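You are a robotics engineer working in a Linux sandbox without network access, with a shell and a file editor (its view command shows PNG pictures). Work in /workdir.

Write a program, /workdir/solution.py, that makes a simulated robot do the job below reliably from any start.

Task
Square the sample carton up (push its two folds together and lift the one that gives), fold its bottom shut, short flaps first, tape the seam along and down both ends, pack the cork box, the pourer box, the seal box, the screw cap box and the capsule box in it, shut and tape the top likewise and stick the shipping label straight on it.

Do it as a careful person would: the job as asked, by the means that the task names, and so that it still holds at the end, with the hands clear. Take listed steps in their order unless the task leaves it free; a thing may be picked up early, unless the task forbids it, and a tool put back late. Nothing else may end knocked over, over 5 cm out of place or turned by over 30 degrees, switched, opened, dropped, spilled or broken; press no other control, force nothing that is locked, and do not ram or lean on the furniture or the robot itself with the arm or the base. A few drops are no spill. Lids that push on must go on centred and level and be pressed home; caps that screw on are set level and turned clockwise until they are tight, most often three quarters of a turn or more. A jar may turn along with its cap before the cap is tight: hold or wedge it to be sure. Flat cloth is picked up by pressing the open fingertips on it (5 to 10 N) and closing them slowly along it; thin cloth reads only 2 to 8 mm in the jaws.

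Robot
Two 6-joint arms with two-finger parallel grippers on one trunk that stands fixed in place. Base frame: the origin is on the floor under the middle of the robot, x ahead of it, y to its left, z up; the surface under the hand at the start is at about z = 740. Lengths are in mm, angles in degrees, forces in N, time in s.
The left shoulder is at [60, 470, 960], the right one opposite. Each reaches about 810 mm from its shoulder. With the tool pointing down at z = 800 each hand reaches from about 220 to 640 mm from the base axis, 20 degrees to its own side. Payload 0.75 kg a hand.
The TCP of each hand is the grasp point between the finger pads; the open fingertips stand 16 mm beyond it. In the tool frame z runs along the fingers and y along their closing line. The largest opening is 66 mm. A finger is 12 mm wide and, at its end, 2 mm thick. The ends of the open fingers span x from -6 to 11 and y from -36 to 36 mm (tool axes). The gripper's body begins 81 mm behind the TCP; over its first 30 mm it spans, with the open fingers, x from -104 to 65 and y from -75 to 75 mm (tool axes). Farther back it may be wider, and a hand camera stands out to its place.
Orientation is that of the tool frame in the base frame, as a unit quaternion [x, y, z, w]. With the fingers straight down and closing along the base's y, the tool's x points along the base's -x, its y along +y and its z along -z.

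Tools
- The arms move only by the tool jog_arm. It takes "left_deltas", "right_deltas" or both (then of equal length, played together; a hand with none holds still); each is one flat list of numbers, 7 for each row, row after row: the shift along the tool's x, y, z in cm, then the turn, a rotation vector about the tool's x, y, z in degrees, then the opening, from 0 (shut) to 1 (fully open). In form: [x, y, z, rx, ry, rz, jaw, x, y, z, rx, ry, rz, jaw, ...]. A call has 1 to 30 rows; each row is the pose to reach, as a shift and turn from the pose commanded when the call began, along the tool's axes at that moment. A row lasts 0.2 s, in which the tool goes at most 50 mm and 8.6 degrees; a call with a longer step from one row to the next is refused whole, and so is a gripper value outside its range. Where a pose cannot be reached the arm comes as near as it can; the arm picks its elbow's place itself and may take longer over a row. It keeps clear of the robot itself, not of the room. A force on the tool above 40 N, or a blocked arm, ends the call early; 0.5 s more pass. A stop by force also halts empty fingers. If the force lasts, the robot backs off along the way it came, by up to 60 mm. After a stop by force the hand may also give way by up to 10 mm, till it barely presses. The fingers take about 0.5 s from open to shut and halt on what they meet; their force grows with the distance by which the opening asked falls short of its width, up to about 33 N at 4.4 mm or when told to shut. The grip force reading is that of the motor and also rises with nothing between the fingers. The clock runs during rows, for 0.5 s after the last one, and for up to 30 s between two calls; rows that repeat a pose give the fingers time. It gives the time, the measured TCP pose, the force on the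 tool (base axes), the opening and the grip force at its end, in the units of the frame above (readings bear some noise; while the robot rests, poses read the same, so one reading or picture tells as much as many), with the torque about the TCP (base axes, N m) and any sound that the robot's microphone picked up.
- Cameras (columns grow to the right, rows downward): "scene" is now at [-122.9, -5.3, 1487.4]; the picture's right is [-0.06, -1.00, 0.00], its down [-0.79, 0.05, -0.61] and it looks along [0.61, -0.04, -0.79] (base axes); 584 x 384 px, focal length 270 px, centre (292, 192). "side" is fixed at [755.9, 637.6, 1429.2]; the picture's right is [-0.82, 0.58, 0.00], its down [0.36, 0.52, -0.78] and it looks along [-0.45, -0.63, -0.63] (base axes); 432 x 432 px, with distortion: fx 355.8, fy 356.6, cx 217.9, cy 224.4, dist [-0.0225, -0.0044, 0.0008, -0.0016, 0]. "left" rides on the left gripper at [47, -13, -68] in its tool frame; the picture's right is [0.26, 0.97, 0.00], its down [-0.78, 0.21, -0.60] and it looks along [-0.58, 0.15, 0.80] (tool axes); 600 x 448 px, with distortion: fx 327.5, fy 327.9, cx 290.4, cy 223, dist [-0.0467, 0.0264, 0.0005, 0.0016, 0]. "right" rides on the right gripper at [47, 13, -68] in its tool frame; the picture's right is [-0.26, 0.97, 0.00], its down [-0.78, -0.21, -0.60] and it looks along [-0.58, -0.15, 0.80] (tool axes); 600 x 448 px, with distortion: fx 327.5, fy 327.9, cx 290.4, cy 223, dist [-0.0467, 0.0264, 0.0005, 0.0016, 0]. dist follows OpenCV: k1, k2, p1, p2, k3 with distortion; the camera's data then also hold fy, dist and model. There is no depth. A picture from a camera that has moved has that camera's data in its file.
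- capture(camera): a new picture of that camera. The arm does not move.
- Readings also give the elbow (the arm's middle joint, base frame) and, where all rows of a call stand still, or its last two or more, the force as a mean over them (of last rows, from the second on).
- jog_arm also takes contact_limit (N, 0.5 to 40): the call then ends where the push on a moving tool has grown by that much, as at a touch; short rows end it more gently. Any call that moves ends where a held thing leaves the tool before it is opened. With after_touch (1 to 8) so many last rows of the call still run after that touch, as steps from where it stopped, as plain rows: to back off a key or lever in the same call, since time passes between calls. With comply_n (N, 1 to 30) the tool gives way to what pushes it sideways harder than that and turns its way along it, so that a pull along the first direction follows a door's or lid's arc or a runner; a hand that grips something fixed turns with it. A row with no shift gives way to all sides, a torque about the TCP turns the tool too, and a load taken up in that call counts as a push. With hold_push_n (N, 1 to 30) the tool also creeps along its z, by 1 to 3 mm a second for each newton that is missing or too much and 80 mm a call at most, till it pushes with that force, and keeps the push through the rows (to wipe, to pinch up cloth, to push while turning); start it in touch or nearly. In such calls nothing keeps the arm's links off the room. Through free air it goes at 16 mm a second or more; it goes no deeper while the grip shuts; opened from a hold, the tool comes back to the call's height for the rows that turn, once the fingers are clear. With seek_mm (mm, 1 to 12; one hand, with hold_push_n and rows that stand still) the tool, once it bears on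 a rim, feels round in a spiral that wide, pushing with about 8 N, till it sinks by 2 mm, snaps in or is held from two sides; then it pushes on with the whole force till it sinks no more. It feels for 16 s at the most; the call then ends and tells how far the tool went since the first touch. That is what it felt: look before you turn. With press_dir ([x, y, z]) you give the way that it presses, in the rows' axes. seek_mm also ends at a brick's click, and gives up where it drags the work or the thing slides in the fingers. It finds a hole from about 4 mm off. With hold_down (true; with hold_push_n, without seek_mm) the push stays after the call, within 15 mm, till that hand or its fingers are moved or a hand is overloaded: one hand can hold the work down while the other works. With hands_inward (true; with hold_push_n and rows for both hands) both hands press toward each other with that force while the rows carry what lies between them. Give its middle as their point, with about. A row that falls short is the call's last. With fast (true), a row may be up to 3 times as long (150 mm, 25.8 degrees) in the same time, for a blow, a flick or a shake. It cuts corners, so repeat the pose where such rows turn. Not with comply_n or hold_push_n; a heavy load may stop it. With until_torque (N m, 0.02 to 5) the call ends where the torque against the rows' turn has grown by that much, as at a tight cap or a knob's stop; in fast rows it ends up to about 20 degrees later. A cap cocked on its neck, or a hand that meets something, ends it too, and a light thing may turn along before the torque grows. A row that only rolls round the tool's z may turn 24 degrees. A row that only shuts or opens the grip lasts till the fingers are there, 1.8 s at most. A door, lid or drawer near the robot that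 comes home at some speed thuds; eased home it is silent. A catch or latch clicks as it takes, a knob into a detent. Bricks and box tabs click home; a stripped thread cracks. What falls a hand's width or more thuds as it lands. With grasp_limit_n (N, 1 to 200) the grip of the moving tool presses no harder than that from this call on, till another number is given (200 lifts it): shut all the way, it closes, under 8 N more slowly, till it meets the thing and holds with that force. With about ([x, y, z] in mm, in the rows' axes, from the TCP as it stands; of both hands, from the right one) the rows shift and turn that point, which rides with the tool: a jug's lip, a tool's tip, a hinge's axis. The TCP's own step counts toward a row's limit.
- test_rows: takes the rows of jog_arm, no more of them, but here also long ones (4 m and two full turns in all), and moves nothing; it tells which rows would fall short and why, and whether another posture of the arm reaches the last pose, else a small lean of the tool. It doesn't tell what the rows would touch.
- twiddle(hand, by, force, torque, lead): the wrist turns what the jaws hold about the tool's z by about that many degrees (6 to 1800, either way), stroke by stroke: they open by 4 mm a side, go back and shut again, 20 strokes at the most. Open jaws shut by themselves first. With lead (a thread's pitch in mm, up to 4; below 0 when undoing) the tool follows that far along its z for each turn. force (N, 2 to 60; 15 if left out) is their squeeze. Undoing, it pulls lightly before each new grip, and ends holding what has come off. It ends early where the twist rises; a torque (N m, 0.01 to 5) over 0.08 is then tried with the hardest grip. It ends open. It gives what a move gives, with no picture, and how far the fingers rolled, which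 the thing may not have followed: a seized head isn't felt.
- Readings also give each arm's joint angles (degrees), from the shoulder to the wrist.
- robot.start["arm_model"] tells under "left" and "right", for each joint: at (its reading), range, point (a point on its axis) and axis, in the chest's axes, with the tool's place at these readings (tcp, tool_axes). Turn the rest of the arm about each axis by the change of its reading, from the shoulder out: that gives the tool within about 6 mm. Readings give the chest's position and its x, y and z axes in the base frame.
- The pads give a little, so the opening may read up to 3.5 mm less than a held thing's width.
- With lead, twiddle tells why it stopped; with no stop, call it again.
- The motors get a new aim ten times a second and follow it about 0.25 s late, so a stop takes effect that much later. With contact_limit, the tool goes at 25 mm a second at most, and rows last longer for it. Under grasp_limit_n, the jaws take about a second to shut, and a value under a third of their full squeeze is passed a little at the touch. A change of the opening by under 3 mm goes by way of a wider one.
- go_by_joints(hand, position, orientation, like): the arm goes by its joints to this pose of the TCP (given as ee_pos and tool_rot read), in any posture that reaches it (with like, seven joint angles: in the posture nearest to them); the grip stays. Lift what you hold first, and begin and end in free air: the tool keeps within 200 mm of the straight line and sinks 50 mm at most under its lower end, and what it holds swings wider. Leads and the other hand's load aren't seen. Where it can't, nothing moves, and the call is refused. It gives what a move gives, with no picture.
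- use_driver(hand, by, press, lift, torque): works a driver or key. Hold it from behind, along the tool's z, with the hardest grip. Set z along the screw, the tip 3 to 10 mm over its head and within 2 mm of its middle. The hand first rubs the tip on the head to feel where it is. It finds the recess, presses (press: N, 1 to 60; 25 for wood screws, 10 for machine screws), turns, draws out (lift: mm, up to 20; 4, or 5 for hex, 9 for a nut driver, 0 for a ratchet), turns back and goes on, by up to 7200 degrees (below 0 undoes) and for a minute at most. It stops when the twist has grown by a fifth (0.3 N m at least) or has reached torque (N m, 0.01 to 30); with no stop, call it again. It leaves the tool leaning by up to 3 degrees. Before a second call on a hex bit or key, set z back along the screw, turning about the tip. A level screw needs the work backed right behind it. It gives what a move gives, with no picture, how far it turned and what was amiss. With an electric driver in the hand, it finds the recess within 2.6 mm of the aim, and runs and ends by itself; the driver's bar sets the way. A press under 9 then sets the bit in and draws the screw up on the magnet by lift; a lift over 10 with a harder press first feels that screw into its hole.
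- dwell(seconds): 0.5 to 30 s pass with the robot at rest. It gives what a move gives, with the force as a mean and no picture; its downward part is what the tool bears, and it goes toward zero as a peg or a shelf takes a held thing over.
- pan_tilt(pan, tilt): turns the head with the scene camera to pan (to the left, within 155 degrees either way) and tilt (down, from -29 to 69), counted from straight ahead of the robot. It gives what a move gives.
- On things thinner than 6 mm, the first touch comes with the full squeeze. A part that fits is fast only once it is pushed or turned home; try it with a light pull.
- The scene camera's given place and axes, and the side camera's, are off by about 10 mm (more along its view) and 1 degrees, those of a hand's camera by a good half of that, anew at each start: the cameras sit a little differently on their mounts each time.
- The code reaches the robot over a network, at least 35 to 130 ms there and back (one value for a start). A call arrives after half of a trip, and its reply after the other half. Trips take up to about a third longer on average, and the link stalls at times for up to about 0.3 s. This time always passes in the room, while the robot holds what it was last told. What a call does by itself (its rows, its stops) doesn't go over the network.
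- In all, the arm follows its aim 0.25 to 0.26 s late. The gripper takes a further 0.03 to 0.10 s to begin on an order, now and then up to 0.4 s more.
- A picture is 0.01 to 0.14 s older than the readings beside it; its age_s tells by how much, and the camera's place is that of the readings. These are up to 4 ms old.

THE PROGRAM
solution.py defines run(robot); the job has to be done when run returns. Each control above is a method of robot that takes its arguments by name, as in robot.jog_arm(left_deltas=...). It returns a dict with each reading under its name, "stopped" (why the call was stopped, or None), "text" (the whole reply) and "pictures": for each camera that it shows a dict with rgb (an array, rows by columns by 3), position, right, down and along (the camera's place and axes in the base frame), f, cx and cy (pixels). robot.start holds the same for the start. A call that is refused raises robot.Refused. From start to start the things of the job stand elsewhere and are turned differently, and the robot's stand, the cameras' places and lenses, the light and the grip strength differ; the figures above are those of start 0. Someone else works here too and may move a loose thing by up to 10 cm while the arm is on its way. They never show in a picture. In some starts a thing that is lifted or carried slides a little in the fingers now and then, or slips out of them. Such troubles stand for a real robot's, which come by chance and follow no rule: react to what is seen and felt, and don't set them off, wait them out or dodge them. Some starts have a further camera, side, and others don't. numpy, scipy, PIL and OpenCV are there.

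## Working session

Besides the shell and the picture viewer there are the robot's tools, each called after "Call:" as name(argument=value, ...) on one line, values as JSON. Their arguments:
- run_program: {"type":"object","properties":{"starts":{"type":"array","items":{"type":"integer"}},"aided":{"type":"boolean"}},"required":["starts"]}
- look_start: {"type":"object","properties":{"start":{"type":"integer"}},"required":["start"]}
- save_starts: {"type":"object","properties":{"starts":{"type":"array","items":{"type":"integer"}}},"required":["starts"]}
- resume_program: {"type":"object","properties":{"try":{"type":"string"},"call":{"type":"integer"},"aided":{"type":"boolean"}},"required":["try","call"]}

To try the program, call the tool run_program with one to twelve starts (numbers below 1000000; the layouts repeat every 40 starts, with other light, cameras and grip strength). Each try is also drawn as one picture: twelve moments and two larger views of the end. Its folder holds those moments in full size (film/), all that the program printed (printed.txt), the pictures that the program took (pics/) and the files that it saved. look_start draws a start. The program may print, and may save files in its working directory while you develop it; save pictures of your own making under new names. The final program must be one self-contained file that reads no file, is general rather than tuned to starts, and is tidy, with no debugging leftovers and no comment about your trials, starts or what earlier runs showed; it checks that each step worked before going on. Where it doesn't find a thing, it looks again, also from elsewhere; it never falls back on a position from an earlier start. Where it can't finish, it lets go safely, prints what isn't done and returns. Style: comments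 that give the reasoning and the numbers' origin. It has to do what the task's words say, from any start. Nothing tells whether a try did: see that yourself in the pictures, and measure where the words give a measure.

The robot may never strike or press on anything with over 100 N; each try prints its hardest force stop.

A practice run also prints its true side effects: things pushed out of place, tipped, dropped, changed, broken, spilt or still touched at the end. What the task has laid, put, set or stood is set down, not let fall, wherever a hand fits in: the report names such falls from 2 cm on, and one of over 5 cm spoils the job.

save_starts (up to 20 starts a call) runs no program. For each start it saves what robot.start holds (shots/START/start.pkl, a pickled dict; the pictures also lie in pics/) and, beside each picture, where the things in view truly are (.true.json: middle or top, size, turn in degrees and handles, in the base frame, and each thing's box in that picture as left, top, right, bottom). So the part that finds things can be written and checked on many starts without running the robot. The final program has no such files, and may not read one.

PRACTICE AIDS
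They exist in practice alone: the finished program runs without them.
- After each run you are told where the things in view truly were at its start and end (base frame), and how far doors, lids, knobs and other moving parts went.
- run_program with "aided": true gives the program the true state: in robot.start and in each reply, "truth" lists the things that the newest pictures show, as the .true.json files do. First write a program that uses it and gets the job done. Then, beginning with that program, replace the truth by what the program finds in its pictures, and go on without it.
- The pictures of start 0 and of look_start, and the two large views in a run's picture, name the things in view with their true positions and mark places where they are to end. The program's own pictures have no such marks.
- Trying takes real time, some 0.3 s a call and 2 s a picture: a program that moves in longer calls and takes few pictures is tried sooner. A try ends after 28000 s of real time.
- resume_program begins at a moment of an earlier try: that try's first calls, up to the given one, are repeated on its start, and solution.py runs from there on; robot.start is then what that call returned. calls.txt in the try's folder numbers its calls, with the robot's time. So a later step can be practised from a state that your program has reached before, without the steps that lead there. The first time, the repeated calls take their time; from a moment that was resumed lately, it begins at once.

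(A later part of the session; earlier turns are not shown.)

```bash
cd /workdir && cat src/kin.py src/arms.py src/body.py
```

```text
import numpy as np
from scipy.spatial.transform import Rotation as Rot

UP = np.array([0.0, 0.0, 1.0])
RATED_SHOULDER = {"left": np.array([60.0, 470.0, 960.0]), "right": np.array([60.0, -470.0, 960.0])}
SHOULDER = dict(RATED_SHOULDER)
UPPER, FORE, HAND = 305.85, 300.0, 199.7
BEND = np.radians(11.23)
LOW = np.radians([-175, -104, 2, -175, 4, -175])
HIGH = np.radians([175, 70, 178, 175, 126, 175])
MIRROR = {"left": np.array([-1, 1, 1, -1, 1, -1]), "right": np.ones(6)}

def unit(v):
    v = np.asarray(v, float)
    return v / np.linalg.norm(v)

def turn(axis, deg):
    return Rot.from_rotvec(unit(axis) * np.radians(deg)).as_matrix()

def rx(a):
    c, s = np.cos(a), np.sin(a); return np.array([[1, 0, 0], [0, c, -s], [0, s, c]])
def ry(a):
    c, s = np.cos(a), np.sin(a); return np.array([[c, 0, s], [0, 1, 0], [-s, 0, c]])
def rz(a):
    c, s = np.cos(a), np.sin(a); return np.array([[c, -s, 0], [s, c, 0], [0, 0, 1]])

def pose(p, R=np.eye(3)):
    T = np.eye(4); T[:3, :3] = R; T[:3, 3] = p
    return T

def tool(zdir, ydir=None, xdir=None):
    z = unit(zdir)
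    if ydir is None: ydir = np.cross(z, xdir)
    y = unit(np.asarray(ydir, float) - z * (np.asarray(ydir, float) @ z))
    return np.column_stack([np.cross(y, z), y, z])

LINK_TO_TOOL = np.array([[0, 0, 1.0], [0, 1.0, 0], [-1.0, 0, 0]])

def fk(hand, q, full=False):
    R1 = rz(q[0]); R2 = R1 @ ry(q[1])
    s = SHOULDER[hand]
    e = s + R2 @ np.array([np.sin(BEND), 0, np.cos(BEND)]) * UPPER
    R3 = R2 @ ry(q[2] - np.pi / 2)
    w = e + R3[:, 0] * FORE
    R4 = R3 @ rx(q[3]); R5 = R4 @ ry(q[4]); R6 = R5 @ rx(q[5])
    T = pose(w + R6[:, 0] * HAND, R6 @ LINK_TO_TOOL)
    if not full: return T
    return T, np.array([s, s, e, w, w, w]), np.array([UP, R1[:, 1], R2[:, 1], R3[:, 0], R4[:, 1], R5[:, 0]])

def jac(hand, q):
    T, P, A = fk(hand, q, True)
    return np.vstack([np.cross(A, T[:3, 3] - P).T, A.T])

def wrist(hand, T):
    return T[:3, 3] - HAND * T[:3, 2] - SHOULDER[hand]

def ik(hand, T):
    w = wrist(hand, T)
    q0 = np.arctan2(w[1], w[0]); r = np.hypot(w[0], w[1]); d = np.hypot(r, w[2])
    if not 100 < d < UPPER + FORE - 2: return None
    a = np.arccos((UPPER**2 + d * d - FORE**2) / (2 * UPPER * d))
    b = np.arccos((UPPER**2 + FORE**2 - d * d) / (2 * UPPER * FORE))
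    q1 = np.arctan2(r, w[2]) - a - BEND
    q2 = np.pi - b + BEND
    M = (rz(q0) @ ry(q1 + q2 - np.pi / 2)).T @ T[:3, :3] @ LINK_TO_TOOL.T
    return np.array([q0, q1, q2, np.arctan2(M[1, 0], -M[2, 0]), np.arccos(np.clip(M[0, 0], -1, 1)), np.arctan2(M[0, 1], M[0, 2])])

def margin(q):
    return np.degrees(min((q - LOW).min(), (HIGH - q).min()))

def q_of(hand, angles):
    return np.radians(np.delete(np.asarray(angles, float), 2)) * MIRROR[hand]

def angles_of(hand, q):
    return np.insert(np.degrees(q * MIRROR[hand]), 2, 0.0).tolist()

def gap(A, B):
    return np.linalg.norm(A[:3, 3] - B[:3, 3]), np.degrees(Rot.from_matrix(A[:3, :3].T @ B[:3, :3]).magnitude())

def blend(A, B, f):
    v = Rot.from_matrix(A[:3, :3].T @ B[:3, :3]).as_rotvec()
    return pose(A[:3, 3] + f * (B[:3, 3] - A[:3, 3]), A[:3, :3] @ Rot.from_rotvec(f * v).as_matrix())

def shifted(T, by):
    return pose(T[:3, 3] + by, T[:3, :3])

def backed(T, by):
    return shifted(T, -by * T[:3, 2])

def swung(T, point, axis, deg):
    return pose(point, turn(axis, deg)) @ pose(-np.asarray(point)) @ T

def apply(T, P):
    return np.asarray(P, float) @ T[:3, :3].T + T[:3, 3]

def inv(T):
    return pose(-T[:3, 3] @ T[:3, :3], T[:3, :3].T)

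def sind(a):
    return np.sin(np.radians(a))

def cosd(a):
    return np.cos(np.radians(a))

def wrap(a, period=360):
    return (a + period / 2) % period - period / 2

def heading(v):
    return np.degrees(np.arctan2(v[1], v[0]))

def yawed(deg):
    return rz(np.radians(deg))

def aimed(azimuth, pitch, roll=0):
    """Tool axes for fingers that point along this azimuth and so far below level; at roll 0 the jaws close level and the hand camera hangs below."""
    return yawed(azimuth) @ ry(np.radians(pitch)) @ rx(np.radians(roll)) @ LINK_TO_TOOL

def tip_at(point, R, x=2.5, y=0):
    return pose(np.asarray(point) - R @ [x, y, 16], R)
from kin import *
from collections import namedtuple
from itertools import product

HANDS = ("left", "right")
STIFF = np.array([90.0, 135.0, 120.0, 35.0, 55.0, 10.0])
RUB = np.radians([0.08, 0.23, 0.22, 0.12, 0.13, 0.12])

Row = namedtuple("Row", "goal way sent jaw push")
Stop = namedtuple("Stop", "pose push jaw", defaults=(None, None, None))
FREE = np.zeros(3)

class Stuck(Exception):
    pass

def sag(hand, q):
    T, P, A = fk(hand, q, True)
    lever = lambda v, j: np.cross(v, UP) @ A[j]
    up, fore, z = unit(P[2] - P[0]), unit(P[3] - P[2]), T[:3, 2]
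    return np.radians([0, 0.81 * lever(up, 1) + 0.72 * lever(fore, 1) + 0.14 * lever(z, 1),
                       0.33 * lever(fore, 2) + 0.15 * lever(z, 2), 0.5 * lever(z, 3), 0.2 * lever(z, 4), 0])

class Arms:
    def __init__(self, robot):
        self.robot, self.last, self.calls = robot, robot.start, 0
        self.offset = {h: np.zeros(6) for h in HANDS}
        self.goal = {h: self.joints(h) for h in HANDS}
        self.sent = {h: fk(h, self.goal[h]) for h in HANDS}
        self.way = {h: np.zeros(6) for h in HANDS}
        self.trim = {h: np.zeros(6) for h in HANDS}
        self.load = {h: None for h in HANDS}
        self.push = {h: np.zeros(3) for h in HANDS}
        self.point = {h: np.array([0, 0, 16.0]) for h in HANDS}
        self.jaw = {h: 1.0 for h in HANDS}

    def call(self, name, **kw):
        self.calls += 1
        reply = getattr(self.robot, name)(**kw)
        if "left_ee_pos" in reply:
            self.last = reply
        return reply

    def read_joints(self, h):
        q = q_of(h, self.last[h + "_joint angles"])
        err = np.r_[self.last[h + "_ee_pos"] + SHOULDER[h] - RATED_SHOULDER[h] - fk(h, q)[:3, 3], 0, 0, 0]
        J = jac(h, q) * np.array([1, 1, 1, 500, 500, 500])[:, None]
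        return q + np.linalg.solve(J.T @ J + 2e4 * np.eye(6), J.T @ err)

    def recalibrate(self, h, offset, shift):
        self.goal[h] = self.goal[h] + offset - self.offset[h]
        self.sent[h] = shifted(self.sent[h], RATED_SHOULDER[h] + shift - SHOULDER[h])
        self.offset[h], SHOULDER[h] = offset, RATED_SHOULDER[h] + shift

    def joints(self, h):
        return self.read_joints(h) + self.offset[h]

    def tcp(self, h):
        return fk(h, self.joints(h))

    def want(self, h):
        return fk(h, self.goal[h])

    def opening(self, h):
        return self.last[h + "_opening"]

    def command(self, h, q, way, push):
        R, J = fk(h, q)[:3, :3], jac(h, q)
        give = lambda force, point: J.T @ np.r_[force, np.cross(R @ point, force)] * 1e-3 / STIFF
        weight, at = self.load[h] or (0, np.zeros(3))
        borne = sag(h, q) + give(weight * UP, at)
        return fk(h, q - self.offset[h] + self.trim[h] + borne + give(push, self.point[h]) + way * (RUB + 0.42 * np.abs(borne)))

    def play(self, paths, jaws=None, hold=0, pushes=None, **opts):
        """paths: hand -> true joint angles, row by row; jaws and pushes: hand -> one value, or one for each row."""
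        jaws, pushes = jaws or {}, pushes or {}
        hands = [h for h in HANDS if h in paths or h in jaws or h in pushes]
        rows = {h: [] for h in hands}
        last = {h: Row(self.goal[h], self.way[h], self.sent[h], self.jaw[h], self.push[h]) for h in hands}
        lists = {h: (paths.get(h) or [self.goal[h]], np.atleast_1d(jaws.get(h, self.jaw[h])), np.atleast_2d(pushes.get(h, self.push[h]))) for h in hands}
        for i in range(max(len(values) for h in hands for values in lists[h]) + hold):
            new = {}
            for h in hands:
                q, jaw, push = (values[min(i, len(values) - 1)] for values in lists[h])
                way = np.clip(last[h].way + (q - last[h].goal) / np.radians(0.12), -1, 1)
                new[h] = Row(q, way, self.command(h, q, way, push), float(jaw), push)
            parts = max(int(np.ceil(max(d / 48, a / 8.3, 1e-6))) for d, a in (gap(last[h].sent, new[h].sent) for h in hands))
            for h, f in product(hands, np.arange(1, parts + 1) / parts):
                rows[h].append(new[h]._replace(goal=last[h].goal + f * (new[h].goal - last[h].goal), sent=blend(last[h].sent, new[h].sent, f)))
            last = new
        for a in range(0, len(rows[hands[0]]), 30):
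            deltas = {}
            for h in hands:
                steps = [(inv(self.sent[h]) @ row.sent, row.jaw) for row in rows[h][a:a + 30]]
                deltas[h + "_deltas"] = [float(x) for D, jaw in steps for x in (*D[:3, 3] / 10, *Rot.from_matrix(D[:3, :3]).as_rotvec(degrees=True), jaw)]
            reply = self.call("jog_arm", **deltas, **opts)
            for h in hands:
                self.goal[h], self.way[h], self.sent[h], self.jaw[h], self.push[h] = rows[h][a:a + 30][-1]
            self.report(reply)
            if reply["stopped"]:
                for h in hands:
                    self.way[h], self.push[h] = np.zeros(6), np.zeros(3)
                    self.resync(h)
                return reply["stopped"]

    def resync(self, h):
        self.goal[h], self.trim[h] = self.joints(h), np.zeros(6)
        self.sent[h] = self.command(h, self.goal[h], self.way[h], self.push[h])

    def report(self, reply):
        extra = [l for l in reply["text"].split("\n") if not l.startswith(("t:", "left_", "left joints", "right_", "right joints", "chest", "head", "stops so", "stopped in"))]
        if extra or reply["stopped"]:
            print("call", self.calls, reply["stopped"], extra)

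    def move(self, step=25.0, deg=7.0, hold=0, **ways):
        """Lead the hands in step through their stops (poses or Stops). A row covers `step` mm, `deg` degrees, 3 N or a quarter of the jaws' travel at most."""
        ways = {h: [w if isinstance(w, Stop) else Stop(w) for w in (way if isinstance(way, list) else [way])] for h, way in ways.items()}
        now = {h: Stop(self.want(h), self.push[h], self.jaw[h]) for h in ways}
        paths, pushes, jaws = ({h: [] for h in ways} for _ in range(3))
        for stops in zip(*ways.values()):
            to = {h: Stop(*(old if new is None else new for old, new in zip(now[h], stop))) for h, stop in zip(ways, stops)}
            rows = max(max(*np.divide(gap(now[h].pose, to[h].pose), (step, deg)), np.linalg.norm(to[h].push - now[h].push) / 3,
                           abs(to[h].jaw - now[h].jaw) * 4, 0.01) for h in ways)
            for h, f in product(ways, np.linspace(0, 1, int(np.ceil(rows - 1e-6)) + 1)[1:]):
                q = self.joints_for(h, blend(now[h].pose, to[h].pose, f))
                if np.abs(q - (paths[h] or [self.goal[h]])[-1]).max() > 0.9:
                    raise Stuck(f"the {h} wrist would have to flip")
                paths[h].append(q)
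                pushes[h].append(now[h].push + f * (to[h].push - now[h].push))
                jaws[h].append(now[h].jaw + f * (to[h].jaw - now[h].jaw))
            now = to
        return self.play(paths, jaws, hold, pushes)

    def joints_for(self, h, T):
        q = ik(h, T)
        if q is None or margin(q - self.offset[h]) < -1:
            raise Stuck(f"the {h} hand cannot reach {T[:3, 3].round()}")
        return q

    def grip(self, hold=3, opts={}, **jaws):
        return self.play({}, jaws, hold, **opts)

    def settle(self, *hands, tol=1.0):
        for _ in range(3 if tol > 0.7 else 6):
            off = [h for h in hands if gap(self.tcp(h), self.want(h))[0] > tol]
            if not off:
                return
            for h in off:
                self.trim[h] = self.trim[h] + 0.8 * (self.goal[h] - self.joints(h))
            self.play({h: [self.goal[h]] for h in off}, hold=1)
from kin import *
from scipy.spatial.distance import cdist

TABLE = 740.0

def lattice(*ranges, step=15.0):
    axes = [np.linspace(a, b, max(2, int(np.ceil(abs(b - a) / step)) + 1)) for a, b in ranges]
    P = np.stack(np.meshgrid(*axes, indexing="ij"), -1).reshape(-1, 3)
    return P[np.any((P == P.min(0)) | (P == P.max(0)), 1)]

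def finger_points():
    P = []
    for z in (16, 8, -2, -12, -23, -34, -45, -57):
        f = min((16 - z) / 61, 1)
        for x in np.linspace(-4 - 21 * f, 9 + 16 * f, 2 if f < 0.2 else 3):
            P += [[x, 0, z], [x, 2 + 25 * f, z]]
    return np.array(P)

FINGER = finger_points()
PALM = np.vstack([lattice((-22, 22), (-76, 76), (-92, -68), step=24), lattice((45, 65), (-22, 22), (-92, -64), step=22),
                  lattice((-112, -65), (-25, 25), (-135, -92), step=25), lattice((-65, 45), (-15, 15), (-125, -95), step=30),
                  lattice((-32, 32), (-36, 36), (-230, -92), step=36)])
LINK_RADIUS = 32.0

def hand_points(opening, spare=0):
    """The gripper's skin in the tool frame, without the last `spare` mm of the fingers."""
    F = FINGER[FINGER[:, 2] <= 16 - spare] + [0, opening / 2, 0]
    return np.vstack([F, F * [1, -1, 1], PALM])

def link_points(hand, q):
    P = fk(hand, q, True)[1]
    return np.vstack([np.linspace(P[2], P[3], 9), np.linspace(P[0], P[2], 5)[1:-1]])

def skin(blocks, step=20.0):
    return np.vstack([apply(T, lattice(*[(-s / 2, s / 2) for s in size], step=step)) for T, size in blocks])

class Blocks:
    """Upright or turned cuboids, each a (pose of its middle, size)."""
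    def __init__(self, blocks):
        self.axes = np.hstack([T[:3, :3] for T, _ in blocks])
        self.origin = np.hstack([T[:3, 3] @ T[:3, :3] for T, _ in blocks])
        self.half = np.hstack([size for _, size in blocks]) / 2

    def distances(self, P):
        d = (np.abs(P @ self.axes - self.origin) - self.half).reshape(len(P), -1, 3)
        out = np.maximum(d, 0)
        return np.sqrt(np.einsum("ijk,ijk->ij", out, out)) + np.minimum(d.max(2), 0)

    def distance(self, P):
        return self.distances(P).min()

FIXED = [(pose([600, 0, TABLE - 50]), [1000, 2400, 100]), (pose([-100, 0, 783]), [500, 1300, 100]),
         (pose([-190, 0, 1200]), [120, 120, 800]), (pose([30, 470, 875]), [190, 130, 90]), (pose([30, -470, 875]), [190, 130, 90])]

LENGTH, WIDTH, FLAP, CARD = 244.0, 173.0, 86.0, 3.2
LONG_WALL, SHORT_WALL = 101.0, 94.0
BOTTOM_UP, UPRIGHT = FLAP + LONG_WALL, CARD / 2 + LONG_WALL

class Carton:
    """The opened carton standing on the table. u runs along the seam, away from the left arm; v across it; z up from the long flaps' creases.
    skew: how far its corners are from square."""
    def __init__(self, x, y, yaw, rim, flaps=(0, 0, 0, 0), skew=0):
        self.x, self.y, self.yaw, self.rim, self.flaps, self.skew = x, y, yaw, rim, tuple(flaps), skew
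        self.T = pose([x, y, TABLE + rim], yawed(yaw))
        self.u, self.v = self.T[:3, 0], self.T[:3, 1]

    def at(self, u, v, z):
        return apply(self.T, [u, v, z])

    def folded(self, *flaps):
        return Carton(self.x, self.y, self.yaw, self.rim, flaps)

    def placed(self, x, y, yaw, skew=0):
        return Carton(x, y, yaw, self.rim, self.flaps, skew)

    def hinge(self, k):
        """Frame on the crease of flap k (0, 1: short at -u, +u; 2, 3: long at -v, +v): x along it, y inward, z up."""
        across = yawed(-self.skew)[:, 1] * WIDTH / 2
        p, a = (((-LENGTH / 2, 0, -3.5), -90 - self.skew), ((LENGTH / 2, 0, -3.5), 90 - self.skew), (-across, 0), (across, 180))[k]
        return self.T @ pose(p, yawed(a))

    def on_flap(self, k, angle, r, along=0, off=0):
        """The point on the outer face of flap k, r from its crease, when the flap is folded in by that angle; `along` is its v or u."""
        return apply(self.hinge(k) @ pose([0, 0, 0], rx(np.radians(-angle))), [along * (-1, 1, 1, -1)[k], -CARD / 2 - off, r])

    def blocks(self):
        out = []
        for k, angle in enumerate(self.flaps):
            H, width, depth = self.hinge(k), (WIDTH, LENGTH)[k > 1], self.rim - 3.5 * (k < 2)
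            out.append((H @ pose([0, 0, -depth / 2]), [width, CARD, depth]))
            out.append((H @ pose([0, 0, 0], rx(np.radians(-angle))) @ pose([0, 0, FLAP / 2]), [width - 4, CARD, FLAP]))
        return out

# Gun frame: origin in the roller's middle, x along the handle toward the roller, y to the side where the tape runs, z along the roller.
ROLLER = 12.0
GUN = ([(pose([-229, -34, 0]), [132, 22, 28]), (pose([-26, -10, 0]), [60, 36, 56])]
       + [(pose([-103, -61, 0], yawed(a)), [99, 41, 58]) for a in (0, 45, 90, 135)])
```

```bash
cd /workdir && cat src/plan.py src/carry.py src/shapes.py
```

```text
from arms import *
from body import *

REACH = 580.0
OTHER = {"left": "right", "right": "left"}
REST = {"left": np.radians([-10, -35, 105, 0, 75, 0]), "right": np.radians([10, -35, 105, 0, 75, 0])}

def best_of(options, rate, enough=12.0):
    """The first of the options (best liked first) with enough reserve, or else the one with the most; returns the reserve and the option."""
    top, best = -99, None
    for option in options:
        value = rate(option, top)
        if value > top:
            top, best = value, option
        if top >= enough:
            break
    return top, best

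def least(value, floor, checks):
    """The least of value and what the checks give; they are costly, so it stops once that is down to the floor."""
    for check in checks:
        if value > floor:
            value = min(value, check())
    return value

class Mover(Arms):
    def __init__(self, robot):
        super().__init__(robot)
        self.things = {}
        self.held = {h: np.zeros((0, 3)) for h in HANDS}

    def room(self, skip=(), **instead):
        things = {**self.things, **instead}
        return Blocks(FIXED + [b for name, blocks in things.items() if name not in skip for b in blocks])

    def shape(self, h, opening=None, spare=0):
        return np.vstack([hand_points(66 * self.jaw[h] if opening is None else opening, spare), self.held[h]])

    def ease(self, h, poses):
        """The least reserve, in degrees or half-millimetres, that the arm has in joint travel and reach along these poses."""
        worst, last = 99.0, None
        for T in poses:
            q, d = ik(h, T), np.linalg.norm(wrist(h, T))
            if q is None or (last is not None and np.abs(q - last).max() > 1.6):
                return -50 - abs(d - 400) / 10
            worst, last = min(worst, margin(q - self.offset[h]), (REACH - d) / 1.5, (d - 215) / 2), q
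        return worst

    def clearance(self, h, q, shape, room):
        return min(room.distance(apply(fk(h, q), shape)), room.distance(link_points(h, q)) - LINK_RADIUS)

    def apart(self, h, q, shape, q2=None):
        o = OTHER[h]
        q2 = self.goal[o] if q2 is None else q2
        mine, its = apply(fk(h, q), shape), apply(fk(o, q2), self.shape(o))
        a, b = link_points(h, q), link_points(o, q2)
        return min(cdist(mine, its).min() - 4, cdist(mine, b).min() - LINK_RADIUS, cdist(a, its).min() - LINK_RADIUS, cdist(a, b).min() - 2 * LINK_RADIUS)

    def rate(self, h, poses, shape, rooms, floor=-99, other=None):
        worst = self.ease(h, poses)
        for i, T in enumerate(poses):
            if worst < max(floor, -40):
                break
            q = ik(h, T)
            worst = min(worst, self.clearance(h, q, shape, rooms[i] if isinstance(rooms, list) else rooms) - 3)
            if other is not None:
                worst = min(worst, self.apart(h, q, shape, other) - 8)
        return worst

    def choose(self, what, options, rate, enough=12.0):
        top, option = best_of(options, rate, enough)
        self.note(what, option, top)
        if top < -2:
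            raise Stuck(f"there is no way to {what}")
        return option

    def note(self, what, best, top):
        print("  plan", what, best if np.size(np.array(best, object)) < 9 else "", round(top, 1))

    def route(self, h, goal, opening=None, skip=()):
        shape, room, start = self.shape(h, opening), self.room(skip), self.goal[h]
        free = lambda q: min(self.clearance(h, q, shape, room), self.apart(h, q, shape) - 5)
        ends = [(fk(h, q)[:3, 3], free(q) - 1.5) for q in (start, goal)]

        def leg(a, b):
            reach = np.abs(b - a) @ [600, 600, 450, 200, 250, 120]
            for q in np.linspace(a, b, int(reach / 22) + 3)[1:-1]:
                need = min([22] + [gap_ + 0.15 * np.linalg.norm(fk(h, q)[:3, 3] - p) for p, gap_ in ends])
                if free(q) < need or margin(q - self.offset[h]) < -1:
                    return False
            return True

        def ways_out(q):
            T = fk(h, q)
            for up, back in ((0, 0), (50, 0), (30, 50), (110, 20), (80, 90), (190, 60)):
                via = ik(h, shifted(backed(T, back), up * UP))
                if via is not None and np.abs(via - q).max() < 1.2 and (up == 0 or leg(q, via)):
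                    yield via
            for lift in (20, 40):
                via = q - np.radians([0, lift, 0, 0, 0, 0])
                if leg(q, via):
                    yield via

        if leg(start, goal):
            return [goal]
        outs, ins = list(ways_out(start)), list(ways_out(goal))
        for a, b in sorted(((a, b) for a in outs for b in ins), key=lambda ab: np.abs(np.diff([start, *ab, goal], axis=0)).max(1).sum()):
            if leg(a, b):
                return [a, b, goal]
        rng = np.random.default_rng(0)
        for k in range(60):
            a, b = outs[rng.integers(len(outs))], ins[rng.integers(len(ins))]
            via = np.r_[REST[h][:3], (a + b)[3:] / 2] + np.radians(rng.normal(0, 1, 6) * [35, 15, 20, 30, 20, 30]) * (k > 0)
            if free(via) > 22 and leg(a, via) and leg(via, b):
                return [a, via, b, goal]
        raise Stuck(f"the {h} arm finds no free way to {fk(h, goal)[:3, 3].round()}")

    def go(self, h, target, jaw=None, pace=1.0, skip=()):
        goal = target if np.ndim(target) == 1 else ik(h, target)
        if goal is None or margin(goal - self.offset[h]) < -1:
            raise Stuck(f"the {h} hand cannot reach {np.round(target[:3, 3])}")
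        if gap(self.tcp(h), self.want(h))[0] > 9:
            self.resync(h)
        self.trim[h] = np.zeros(6)
        path = [self.goal[h]]
        for q in self.route(h, goal, 66 * max(self.jaw[h], jaw or 0), skip):
            n = np.ceil(max(np.degrees(np.abs(q - path[-1])).max() / 7.5, gap(fk(h, q), fk(h, path[-1]))[0] / 42) / pace)
            path += list(np.linspace(path[-1], q, int(n) + 1)[1:])
        if len(path) > 1:
            path[-1:] = [0.75 * path[-1] + 0.25 * path[-2], path[-1]]
        stopped = self.play({h: path[1:] or path}, {} if jaw is None else {h: jaw})
        if stopped:
            raise Stuck(f"the {h} arm met something on its way: {stopped}")
from look import *

SIDE = {"left": -1, "right": 1}
CLASP = {"left": 1.0, "right": 0.25}
SQUEEZE = 7.0

def middle(C):
    """The frame in the middle of the four walls, square to the end walls."""
    return C.T @ pose([0, 0, -LONG_WALL / 2], yawed(-C.skew))

def clasp(h, M, tilt, roll, out=0, high=0, skew=0):
    """Both open fingertips on the end wall on this hand's side."""
    wall = SIDE[h] * (LENGTH / 2 * yawed(skew)[:, 0] + [CARD / 2 + out + 6.5 * abs(sind(tilt)), 0, 0])
    return M @ tip_at(wall + high * UP, aimed(90 + 90 * SIDE[h], tilt, roll))

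def poses_of(stops):
    return [stop.pose for stop in stops]

Carry = namedtuple("Carry", "frames skews tilts high result")

def shifting(C, x, y, yaw, skew=0):
    """Lift it a little and set it down there; on the way the end walls are led to this skew."""
    to = C.placed(x, y, yaw)
    a, b, share = middle(C), middle(to), np.linspace(0, 1, 9)
    return Carry([a] + [shifted(blend(a, b, f), 12 * UP) for f in share] + [b], np.r_[C.skew, C.skew + np.minimum(2 * share, 1) * (skew - C.skew), skew],
                 [(t, t, t) for t in (35, 42, 28, 50, 58, 15)], 0, to)

def overturning(C, to):
    """Turn it about its seam toward the robot and set it down as `to`."""
    frames = [middle(C)]
    for f in np.linspace(0, 1, 19):
        z = np.interp(f, [0, 0.15, 0.55, 1], [155, 180, 180, UPRIGHT - LONG_WALL / 2 + 25])
        x, y, yaw = np.add([C.x, C.y, C.yaw], f * np.subtract([to.x, to.y, to.yaw], [C.x, C.y, C.yaw]))
        frames.append(pose([x, y, TABLE + z], yawed(yaw) @ rx(np.pi * f)))
    frames.append(shifted(frames[-1], -27 * UP))
    return Carry(frames, np.zeros(21), [(a, m, -b) for b in (38, 44, 30) for a in (25, 40, 10) for m in (0, -15, 15, -30, 30)], -12, to)

def carry_way(h, carry, roll, tilts):
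    frames, n = carry.frames, len(carry.frames)
    t = np.interp(np.degrees(np.arccos(np.clip([M[2, 2] for M in frames], -1, 1))), [0, 90, 180], tilts)
    steps = [(0, 30, 0), (0, 0, 0)] + [(i, -1, SQUEEZE) for i in range(n)] + [(-1, 2, 0), (-1, 30, 0)]
    return [Stop(clasp(h, frames[i], t[i], roll, out, carry.high, carry.skews[i]), -SIDE[h] * force * frames[i][:3, 0]) for i, out, force in steps]

class Carrier(Looker):
    def lead(self, what, **kw):
        if self.move(**kw):
            raise Stuck(f"{what} does not give")

    def approach(self, plan, jaws, frame, look):
        """Go to the start of the ways that plan() gives and look again, since things get moved. Returns the ways, put right by what is seen."""
        for _ in range(5):
            ways, before = plan(), frame()
            for h in ways:
                first = ways[h][0]
                self.go(h, first.pose if isinstance(first, Stop) else first, jaw=jaws[h])
            self.settle(*ways, tol=2)
            if look(self.glance(*ways)) < 12:
                D = frame() @ inv(before)
                return {h: [w._replace(pose=w.pose if w.pose is None else D @ w.pose) if isinstance(w, Stop) else D @ w for w in way] for h, way in ways.items()}
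        raise Stuck("things keep moving away")

    def follow(self, name, h, views):
        off = self.spot(name, views)
        if off is None:
            self.seek(name, h)
        return np.inf if off is None else off

    def follow_carton(self, views):
        off = self.spot_carton(views)
        for h in HANDS:
            if off is None:
                views = views[1:] + [self.peek(h, self.carton.at(0, 0, 0), (330, 480))]
                off = self.spot_carton([self.view("scene")] + views)
        if off is None:
            raise Stuck("the carton is not standing as it should")
        return off

    def carry_options(self, h, C, carry, room):
        own = Blocks([(inv(carry.frames[0]) @ T, size) for T, size in C.blocks()])
        shape, stub = hand_points(66 * CLASP[h]), hand_points(66 * CLASP[h], 45)

        def rate(option, floor):
            gaps = [own.distance(apply(clasp(h, np.eye(4), t, option[0], 0, carry.high, C.skew), stub)) for t in option[1]]
            return min(min(gaps) + 4, self.rate(h, poses_of(carry_way(h, carry, *option)), shape, room, floor))

        return [(roll, t) for t in carry.tilts for roll in (0, 180)], rate

    def carry(self, make):
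        """Clasp the standing carton by its end walls and lead it as make(carton) says."""
        def plan():
            carry, room = make(self.carton), self.room(["carton"])
            return {h: carry_way(h, carry, *self.choose("carry the carton", *self.carry_options(h, self.carton, carry, room))) for h in HANDS}

        ways = self.approach(plan, CLASP, lambda: self.carton.T, self.follow_carton)
        for part, step in ((slice(0, 3), 10), (slice(3, -3), 18), (slice(-3, -2), 8), (slice(-2, None), 10)):
            self.lead("the carton", **{h: ways[h][part] for h in HANDS}, step=step, deg=6)
            self.watch("carrying")
        self.place(make(self.carton).result)
        self.follow_carton(self.glance(*HANDS))

    def watch(self, tag):
        pass
from sight import *

CARDBOARD = ("card", "tape")

HINGE = 3.7

def lying_blocks(angle):
    """The carton lying on a long wall, from that wall's middle, with its short walls at this angle (2 when flat): each wall, and its flaps."""
    A, B, side = np.array([-120, 0, HINGE]), np.array([120, 0, HINGE]), 170 * np.array([cosd(angle), 0, sind(angle)])
    blocks = []
    for p, q, height in ((A, B, LONG_WALL), (B, B + side, SHORT_WALL), (B + side, A + side, LONG_WALL), (A + side, A, SHORT_WALL)):
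        T = pose((p + q) / 2, ry(-np.arctan2(q[2] - p[2], q[0] - p[0]))) @ pose([0, 0, -2.1])
        blocks += [(T, [np.linalg.norm(q - p) + more, height + flaps, CARD]) for more, flaps in ((1.2, 0), (-5.2, 2 * FLAP))]
    return blocks

def cardboard(blocks):
    return [Part(CARDBOARD, apply(T, cuboid(size))) for T, size in blocks]

def drum(x, y, radius, low, high):
    return np.array([[x + radius * cosd(a), y + radius * sind(a), z] for a in range(0, 360, 15) for z in (low, high)])

def ground(*patches):
    return [Part(("table",), corners(xs, ys, (0, 1))) for xs, ys in patches]

BOXES = {"cork": (90, 50, 38), "pourer": (100, 48, 40), "seal": (70, 45, 34), "screw cap": (92, 50, 36), "capsule": (85, 42, 40)}
BOX_COLOURS = {"cork": ("red",), "pourer": ("blue",), "seal": ("green",), "screw cap": ("yellow",), "capsule": ("white", "grey")}
LABEL = (114.0, 76.0)

# parts: what is seen of it; area and yaws: where it is looked for; around: what has to show beside it.
Thing = namedtuple("Thing", "parts area yaws around", defaults=((),))
THINGS = {
    "flat carton": Thing(cardboard(lying_blocks(2)), ((200, 640), (-400, 120)), np.arange(-150, -29, 4)),
    "leaflet": Thing([Part(("white", "grey", *CARDBOARD), np.array([[x, y, z] for x, z in ((0, 0), (32, 60), (35, 66)) for y in (-210, 210)]), loose=(4, 5))],
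                     ((520, 820), (-470, -80)), np.arange(-32, 33, 4), ground(((-40, -8), (-210, 210)), ((-20, 60), (225, 260)), ((-20, 60), (-260, -225)))),
    "label": Thing([Part(("white",), cuboid((*LABEL, 0.2)) + [0, 0, 75])], ((400, 780), (-150, 380)), np.arange(-78, 79, 6),
                   [Part(("dark", "grey"), corners(xs, ys, (70, 75))) for xs, ys in (((62, 84), (-55, 55)), ((-30, 80), (43, 58)), ((-30, 80), (-58, -43)))]),
    "gun": Thing([Part(("red", "yellow", *CARDBOARD), drum(-103, 61, 53.5, 5, 54)), Part(("red",), corners((-295, -163), (23, 45), (15, 43)))],
                 ((400, 850), (-850, -330)), np.arange(-60, 73, 4)),
    **{name: Thing([Part(BOX_COLOURS[name], cuboid(size) + [0, 0, size[2] / 2])], ((150, 760), (-330, 500)), np.arange(0, 180, 10),
                   ground(((-size[0], size[0]), (-size[0], size[0]))) * (name == "capsule")) for name, size in BOXES.items()}}

def gun_frame(x):
    return on_table(x, 29) @ pose([0, 0, 0], np.diag([1, -1, -1]))

def bulk(name, x):
    """The blocks that a thing at (x, y, yaw) fills."""
    T = on_table(x)
    if name in BOXES:
        return [(on_table(x, BOXES[name][2] / 2), BOXES[name])]
    if name == "gun":
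        return [(gun_frame(x) @ B, size) for B, size in GUN]
    if name == "label":
        return [(T @ pose([26, 0, 37.5]), [120, 122, 75]), (T @ pose([0, 0, 73]), [*LABEL, 4])]
    if name == "leaflet":
        return [(T @ pose([0, 0, 0], ry(np.radians(26))) @ pose([45, 0, 152]), [94, 426, 304])]
    return [(T @ pose([85, 0, 7]), [412, 273, 14])]
```

```bash
cd /workdir && cat src/look.py; cat dev/mock.py dev/dbg3.py; cat tmp/d1.py
```

```text
from plan import *
from shapes import *
from scipy.spatial import ConvexHull

PARKED = {"left": np.radians([35, -25, 100, 0, 75, 0]), "right": np.radians([-35, -25, 100, 0, 75, 0])}
PLATFORM = lattice((0, 158), (-700, 700), (833, 836), step=25)

def stated(picture):
    return pose(picture["position"], np.column_stack([picture[key] for key in ("right", "down", "along")]))

def nudge(x):
    return pose(x[:3], Rot.from_rotvec(x[3:], degrees=True).as_matrix())

def ball(P, radius):
    return (np.asarray(P)[:, None] + radius * np.vstack([np.eye(3), -np.eye(3), 0.58 * cuboid((2, 2, 2))])).reshape(-1, 3)

def travel(a, b):
    """How far apart two places (x, y, yaw) are, in mm at about 60 mm from their middle."""
    return np.hypot(a[0] - b[0], a[1] - b[1]) + abs(wrap(a[2] - b[2], 180))

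class Looker(Mover):
    def __init__(self, robot):
        super().__init__(robot)
        self.casts, self.askew, self.where, self.carton = {}, np.eye(4), {}, None
        self.mount = {h: inv(self.tcp(h)) @ stated(self.call("capture", camera=h)["pictures"][h]) for h in HANDS}

    def put(self, name, x):
        self.where[name], self.things[name] = np.array(x, float), bulk(name, x)

    def take(self, name):
        del self.where[name], self.things[name]

    def place(self, C):
        self.carton, self.things["carton"] = C, C.blocks()

    def blockers(self, camera):
        clusters = [PLATFORM]
        for h in HANDS:
            T, joints, _ = fk(h, self.joints(h), True)
            finger = ball(FINGER + [0, self.opening(h) / 2, 0], 4 if h == camera else 9)
            clusters += [apply(T, finger), apply(T, finger * [1, -1, 1])]
            if h != camera:
                clusters += [apply(T, ball(PALM, 12)), ball(joints[2:4], 62), ball(joints[1:3], 62), ball([joints[0] - 110 * UP], 110)]
        return clusters

    def view(self, camera):
        picture = self.call("capture", camera=camera)["pictures"][camera]
        T = self.tcp(camera) @ self.mount[camera] if camera in HANDS else stated(picture) @ self.askew
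        view = View(picture, T, self.blockers(camera), self.casts, camera)
        view.joints = self.joints(camera) if camera in HANDS else None
        self.keep(view, picture)
        return view

    def keep(self, view, picture):
        pass

    def eyeing(self, h, target, azimuth, pitch, distance, roll):
        """The posture in which this hand's camera looks at the target, if the arm can take it with room to spare."""
        R = aimed(heading(target - SHOULDER[h]) + azimuth, pitch, roll - 90)
        T = pose(target - distance * R[:, 2], R) @ inv(self.mount[h])
        return ik(h, T) if self.ease(h, [T]) > 12 else None

    def outlooks(self, h, target, distances, gap_, count, faces=()):
        rng, room, shape, pool = np.random.default_rng(self.calls), self.room(), self.shape(h), []
        for azimuth, pitch, distance, roll in rng.uniform([-75, 28, distances[0], -180], [75, 88, distances[1], 180], (4000, 4)):
            if any(aimed(heading(target - SHOULDER[h]) + azimuth, pitch)[:, 2] @ normal > -0.5 for normal in faces):
                continue
            q = self.eyeing(h, np.asarray(target, float), azimuth, pitch, distance, roll)
            if q is not None and self.clearance(h, q, shape, room) > gap_ and self.apart(h, q, shape) > gap_ + 20:
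                pool.append(q)
            if len(pool) == count:
                break
        if not pool:
            raise Stuck(f"the {h} hand's camera cannot get a view of {np.round(target)}")
        return pool

    def peek(self, h, target, distances=(230, 380), faces=()):
        """A view of the target from a posture near the present one; faces with these normals are to show."""
        self.go(h, min(self.outlooks(h, target, distances, 45, 40, faces), key=lambda q: np.abs(q - self.goal[h]).max()))
        return self.view(h)

    def tour(self, h, target, count):
        """Views of the target from postures as unlike each other as may be, taken in an order that keeps the ways short."""
        pool = self.outlooks(h, target, (240, 480), 65, 120)
        unlike = cdist(*[np.multiply(pool, [2, 2, 2, 1, 1.5, 0.7])] * 2)
        chosen, views = [unlike.sum(0).argmax()], []
        while len(chosen) < count:
            chosen.append(unlike[chosen].min(0).argmax())
        while chosen:
            chosen.sort(key=lambda k: -np.abs(pool[k] - self.goal[h]).max())
            self.go(h, pool[chosen.pop()])
            views.append(self.view(h))
        return views

    def park(self, *hands):
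        for h in hands or HANDS:
            self.go(h, PARKED[h], jaw=1.0)

    def aim_head(self, target):
        eye = np.subtract(target, self.robot.start["pictures"]["scene"]["position"])
        self.call("pan_tilt", pan=float(heading(eye)), tilt=float(min(68, np.degrees(np.arctan2(-eye[2], np.hypot(*eye[:2]))))))

    def calibrate(self, views):
        """Fit the arms' and cameras' errors so that all views agree on the flat carton's outline."""
        arm = [2, 0.5, 0.5, 4, 1.5, 1, 4, 4, 4, 4, 6, 0.5, 0.5, 0.5]
        part = {"left": slice(9, 23), "right": slice(23, 37)}
        given, rough = [view.T for view in views], self.where["flat carton"]

        def camera(view, T, x):
            if view.camera not in HANDS:
                return T @ nudge(x[3:9])
            e = x[part[view.camera]]
            return shifted(fk(view.camera, view.joints + np.radians(e[:6])), [*e[6:8], 0]) @ self.mount[view.camera] @ nudge(e[8:])

        fit = refine(views, lambda x: moved(on_table(rough + x[:3]), THINGS["flat carton"].parts), np.zeros(37),
                     np.array([60, 60, 10, 10, 10, 20, 1, 1, 1] + 2 * arm), (70, 35, 14, 5, 2.5), lambda x: [camera(*pair, x) for pair in zip(views, given)])
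        self.note("calibration", np.round(fit.x[[9, 12, 13, 19, 23, 26, 27, 33]], 1), fit.support * 100)
        if fit.support < 0.8:
            return False
        self.askew = self.askew @ nudge(fit.x[3:9])
        for h in HANDS:
            e = fit.x[part[h]]
            self.recalibrate(h, self.offset[h] + np.radians(e[:6]), SHOULDER[h] - RATED_SHOULDER[h] + [*e[6:8], 0])
            self.mount[h] = self.mount[h] @ nudge(e[8:])
        self.put("flat carton", rough + fit.x[:3])
        return True

    def uncluttered(self, view, name):
        """The view without what may be taken for this thing, or stands in front of it."""
        P = np.r_[self.where[name][:2], TABLE + 20] if name in self.where else None
        nearer = lambda blocks: P is not None and Blocks(blocks).distance(np.linspace(view.T[:3, 3], P, 40)) < 50
        alike = {"capsule": ("label", "leaflet"), "label": ("leaflet",), "gun": ("leaflet",)}.get(name, ())
        return view.behind([apply(T, cuboid(np.add(size, 6))) for other, blocks in self.things.items() for T, size in blocks
                            if other in alike or other == "carton" and nearer(blocks)])

    def spot(self, name, views, sure=0.5):
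        """Bring the thing's place up to date from these views; returns how far off it was, or None if they don't show it."""
        thing, old = THINGS[name], self.where.get(name)
        views = [self.uncluttered(view, name) for view in views]
        fit = old is not None and refine(views, lambda x: moved(on_table(x), thing.parts), old, np.array([15, 15, 15.0]))
        if not fit or fit.support < 0.7:
            area = thing.area if old is None else old[:2, None] + [-140, 140]
            fit = max([f for f in (fit, find(views, thing.parts, area, thing.yaws, around=thing.around)) if f], key=lambda f: f.support, default=None)
        self.note("spot " + name, fit and np.round(fit.x), fit and fit.support * 100)
        if not fit or fit.support < sure:
            return None
        if old is None:
            self.put(name, fit.x)
            return np.inf
        self.put(name, [*fit.x[:2], old[2] + wrap(fit.x[2] - old[2], 180)])
        return travel(old, fit.x)

    def fit_carton(self, views, blocks, guesses, leeway):
        """Fit a carton made of blocks(the rest of x) at the place x[:3], from each guess in turn; if it isn't there, look up to 140 mm around."""
        shape, first, best = lambda x: moved(on_table(x), cardboard(blocks(x[3:]))), np.array(guesses[0], float), Fit(None, -1, None)

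        def starts():
            yield from guesses
            for place in candidates(views, cardboard(blocks(first[3:])), first[:2, None] + [-140, 140], first[2] + np.arange(-45, 46, 5), 2):
                yield np.r_[place, first[3:]]

        for x in starts():
            best = max(best, refine(views, shape, x, np.array([15, 15, 10, *leeway]), (25, 10, 5, 2.5)), key=lambda fit: fit.support)
            if best.support > 0.72:
                break
        self.note("carton", np.round(best.x, 1), best.support * 100)
        return best

    def spot_carton(self, views):
        """Bring the standing carton's place up to date, and note how its flaps stand."""
        C = self.carton
        limp = C.rim == BOTTOM_UP and not any(C.flaps)
        guesses = [[C.x, C.y, C.yaw + more, C.skew + more, *C.flaps] for more in (0, 10, 20)[:1 + 2 * limp]]
        fit = self.fit_carton(views, lambda x: [(shifted(T, -TABLE * UP), size) for T, size in Carton(0, 0, 0, C.rim, x[1:], x[0]).blocks()],
                              guesses, [8 if limp else 2, 5, 5, 5, 5])
        if fit.support < 0.5:
            return None
        self.place(C.placed(*fit.x[:4]))
        self.flaps_seen = fit.x[4:]
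        return travel([C.x, C.y, C.yaw], fit.x) + abs(C.yaw - fit.x[2])

    def glance(self, *hands):
        return [self.view(camera) for camera in ("scene", *hands)]

    def seek(self, name, h):
        """Find a thing with the scene camera and this hand's, from other places if need be."""
        (x0, x1), (y0, y1) = THINGS[name].area
        rng, known = np.random.default_rng(0), self.where.pop(name, None)
        for k in range(6):
            target = known[:2] if k < 2 and known is not None else rng.uniform([max(x0, 280), max(y0, -100 if h == "left" else -700)], [min(x1, 560), min(y1, 380)])
            if self.spot(name, [self.peek(h, [*target, TABLE + 20], (280, 460)), self.view("scene")]) is not None:
                return
        raise Stuck(f"the {name} is nowhere to be seen")

    def map_table(self, views):
        """The table's outline: the hull of the largest patch that shows its colour."""
        cell, low = 8.0, np.array([120.0, -900.0])
        grid = low + cell * np.moveaxis(np.indices((100, 185)), 0, -1)
        kinds = np.array([view.kinds_at(np.dstack([grid, np.full(grid.shape[:2], TABLE)])) for view in views])
        blue = (kinds == KINDS.index("table")).sum(0) > np.isin(kinds, [KINDS.index(kind) for kind in ("dark", "grey")]).sum(0)
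        _, patches, stats, _ = cv2.connectedComponentsWithStats(cv2.morphologyEx(blue.astype(np.uint8), cv2.MORPH_OPEN, np.ones((3, 3))))
        areas = stats[:, cv2.CC_STAT_AREA]
        self.rims = ConvexHull(grid[(patches > 0) & (areas[patches] > 0.1 * areas[1:].max())]).equations

    def inside_table(self, P):
        return -(np.atleast_2d(P)[:, :2] @ self.rims[:, :2].T + self.rims[:, 2]).max()

    def survey(self):
        self.things = {"unseen": [(pose([820, -290, 870]), [500, 700, 280]), (pose([500, -100, 770]), [700, 1400, 100])]}
        self.aim_head([440, -130, TABLE])
        self.park()
        for attempt in range(3):
            views = [self.view("scene")]
            if None in [self.spot(name, views, 0.2) for name in ("flat carton", "leaflet")]:
                self.aim_head([440, (-330, 70, -130)[attempt], TABLE])
                continue
            self.things["unseen"] = self.things["unseen"][-1:]
            for h in HANDS:
                views += self.tour(h, apply(on_table(self.where["flat carton"]), [85 - 70 * (h == "left"), 0, 0]), 10)
                self.park(h)
            if self.calibrate(views):
                break
        else:
            raise Stuck("the cameras do not agree on the carton")
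        views = [self.peek("left", [x, 220, TABLE], (330, 460)) for x in (300, 480)]
        self.park("left")
        views.append(self.view("scene"))
        self.map_table(views)
        for name in THINGS:
            if self.spot(name, views[-1:] if name in ("gun", "leaflet") else views) is None:
                self.seek(name, "right" if name in ("gun", "leaflet", "flat carton") else "left")
        del self.things["unseen"]
"""dry run of the planning over the layouts: no physics, no pictures"""
import sys; sys.path[:0]=['/workdir/src','/workdir/dev']
from job import *
import pickle, time, traceback
np.set_printoptions(precision=1,suppress=True,linewidth=220,legacy='1.25')
LAY=pickle.load(open('/workdir/dev/layouts.pkl','rb'))
class Mock(Job):
    def __init__(s,n,verbose=False):
        class R: start={f'{h}_{k}':v for h in HANDS for k,v in (('joint angles',angles_of(h,PARKED[h])),('ee_pos',fk(h,PARKED[h])[:3,3]),('opening',66))}
        Mover.__init__(s,R()); s.where,s.carton,s.notes,s.verbose={},None,[],verbose
        s.mount={h:pose([47,13*SIDE[h],-68],Rot.from_matrix(np.array([[-.26*SIDE[h],.97,0],[-.78,-.21*SIDE[h],-.6],[-.58,-.15*SIDE[h],.8]]).T).as_matrix()) for h in HANDS}
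        for k,x in LAY[n].items():
            if k=='rims': s.rims=x
            else: s.put('flat carton' if k=='flat' else k,x)
        s.gun_home=s.where['gun']; s.shear=0; s.flaps_seen=np.full(4,90.)
    def read_joints(s,h): return s.goal[h] if hasattr(s,'goal') else PARKED[h]
    def call(s,name,**k): s.calls+=1; return dict(stopped=None,text='')
    def report(s,r): pass
    def view(s,c): s.calls+=1
    def note(s,what,best=None,top=None):
        s.notes.append((what,best,top))
        if s.verbose: print('  ',what,best,top and round(top,1))
    def spot(s,name,views,sure=0): return 0
    def spot_carton(s,views): return 0
    def fit_carton(s,views,blocks,x,leeway): return Fit(np.array(x[0],float),1,0)
    def holds(s,h,name): return True
    def tips(s,style):
        t=Job.tips(s,style)
        return {'left':np.array([0,0,743.8]),'right':np.array([0,0,742])} if t['right'][2]<745 else t
def dry(n,steps,verbose=False):
    t0=time.time(); A=Mock(n,verbose); err=''
    try: steps(A)
    except Stuck as e: err='STUCK '+str(e)
    return A,err,time.time()-t0
def from_ck(name,verbose=True):
    d=pickle.load(open(f'/workdir/ck/{name}.pkl','rb')); A=Mock(0,verbose); SHOULDER.update(d.pop('_sh')); A.__dict__.update(d); A.verbose=verbose; return A
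"""logging of views for offline work"""
import sys; sys.path[:0]=['/workdir/src','/workdir/dev']
from dbg2 import *
from look import *
class Logged:
    def call(self,name,**kw):
        r=super().call(name,**kw)
        if name=='capture': self.truth=r.get('truth')
        return r
    def keep(self,view,picture):
        i=len(glob.glob('view_*.pkl'))
        pickle.dump(dict(n=self.calls,cam=view.camera,pic=picture,last={k:v for k,v in self.last.items() if k not in('pictures','truth','text')},truth=self.truth,
             offset=dict(self.offset),sh=dict(SHOULDER),mount=dict(self.mount),askew=self.askew,casts=dict(self.casts),carton=self.carton,where=dict(self.where),things=dict(self.things)),open(f'view_{i:03d}.pkl','wb'))
    def note(self,what,best=None,top=None):
        log(self.calls,f'v{len(glob.glob("view_*.pkl"))-1}',what,best,None if not top else round(top,1))
    def report(self,reply):
        extra=[l for l in reply["text"].split("\n") if not l.startswith(("t:","left_","left joints","right_","right joints","chest","head","stops so","stopped in"))]
        big={h:reply[h+'_force'] for h in HANDS if np.linalg.norm(reply[h+'_force'])>28}
        if big: log(self.calls,'  force',big)
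        if extra or reply["stopped"]: log(self.calls,'REPLY',reply["stopped"],extra)
def log(*a):
    with open('log.txt','a') as f: print(*a,file=f)
import sys; sys.path[:0]=['/workdir/dev']
from mock import *
from multiprocessing import Pool
def steps(A): A.lay_out(); A.make_room(); A.open_up(); A.stand_up(); A.close_bottom(); A.shift(); A.press_shut(); A.seal(); A.turn_over(); A.fill(); A.shift(); A.fold_flaps(); A.seal(); A.label()
def one(n):
    A,err,t=dry(n,steps,len(sys.argv)==2)
    g=lambda w:[f'{np.round(b if np.ndim(b[0])==0 else b[0]).astype(int).tolist()}:{t:.0f}'.replace(' ','') for a,b,t in A.notes if a.startswith(w) and b is not None]
    return ' '.join(map(str,[n,f'{t:.0f}s',round(A.inside_table(np.array([400,-100]))),'T',*g('tape the'),'B',*g('fold the'),'P',*g('pack the'),'F',*g('square the'),'S',*g('set the'),err]))
if __name__=='__main__':
    for r in Pool(2).imap(one,list(map(int,sys.argv[1:])) or range(40)): print(r,flush=True)
```

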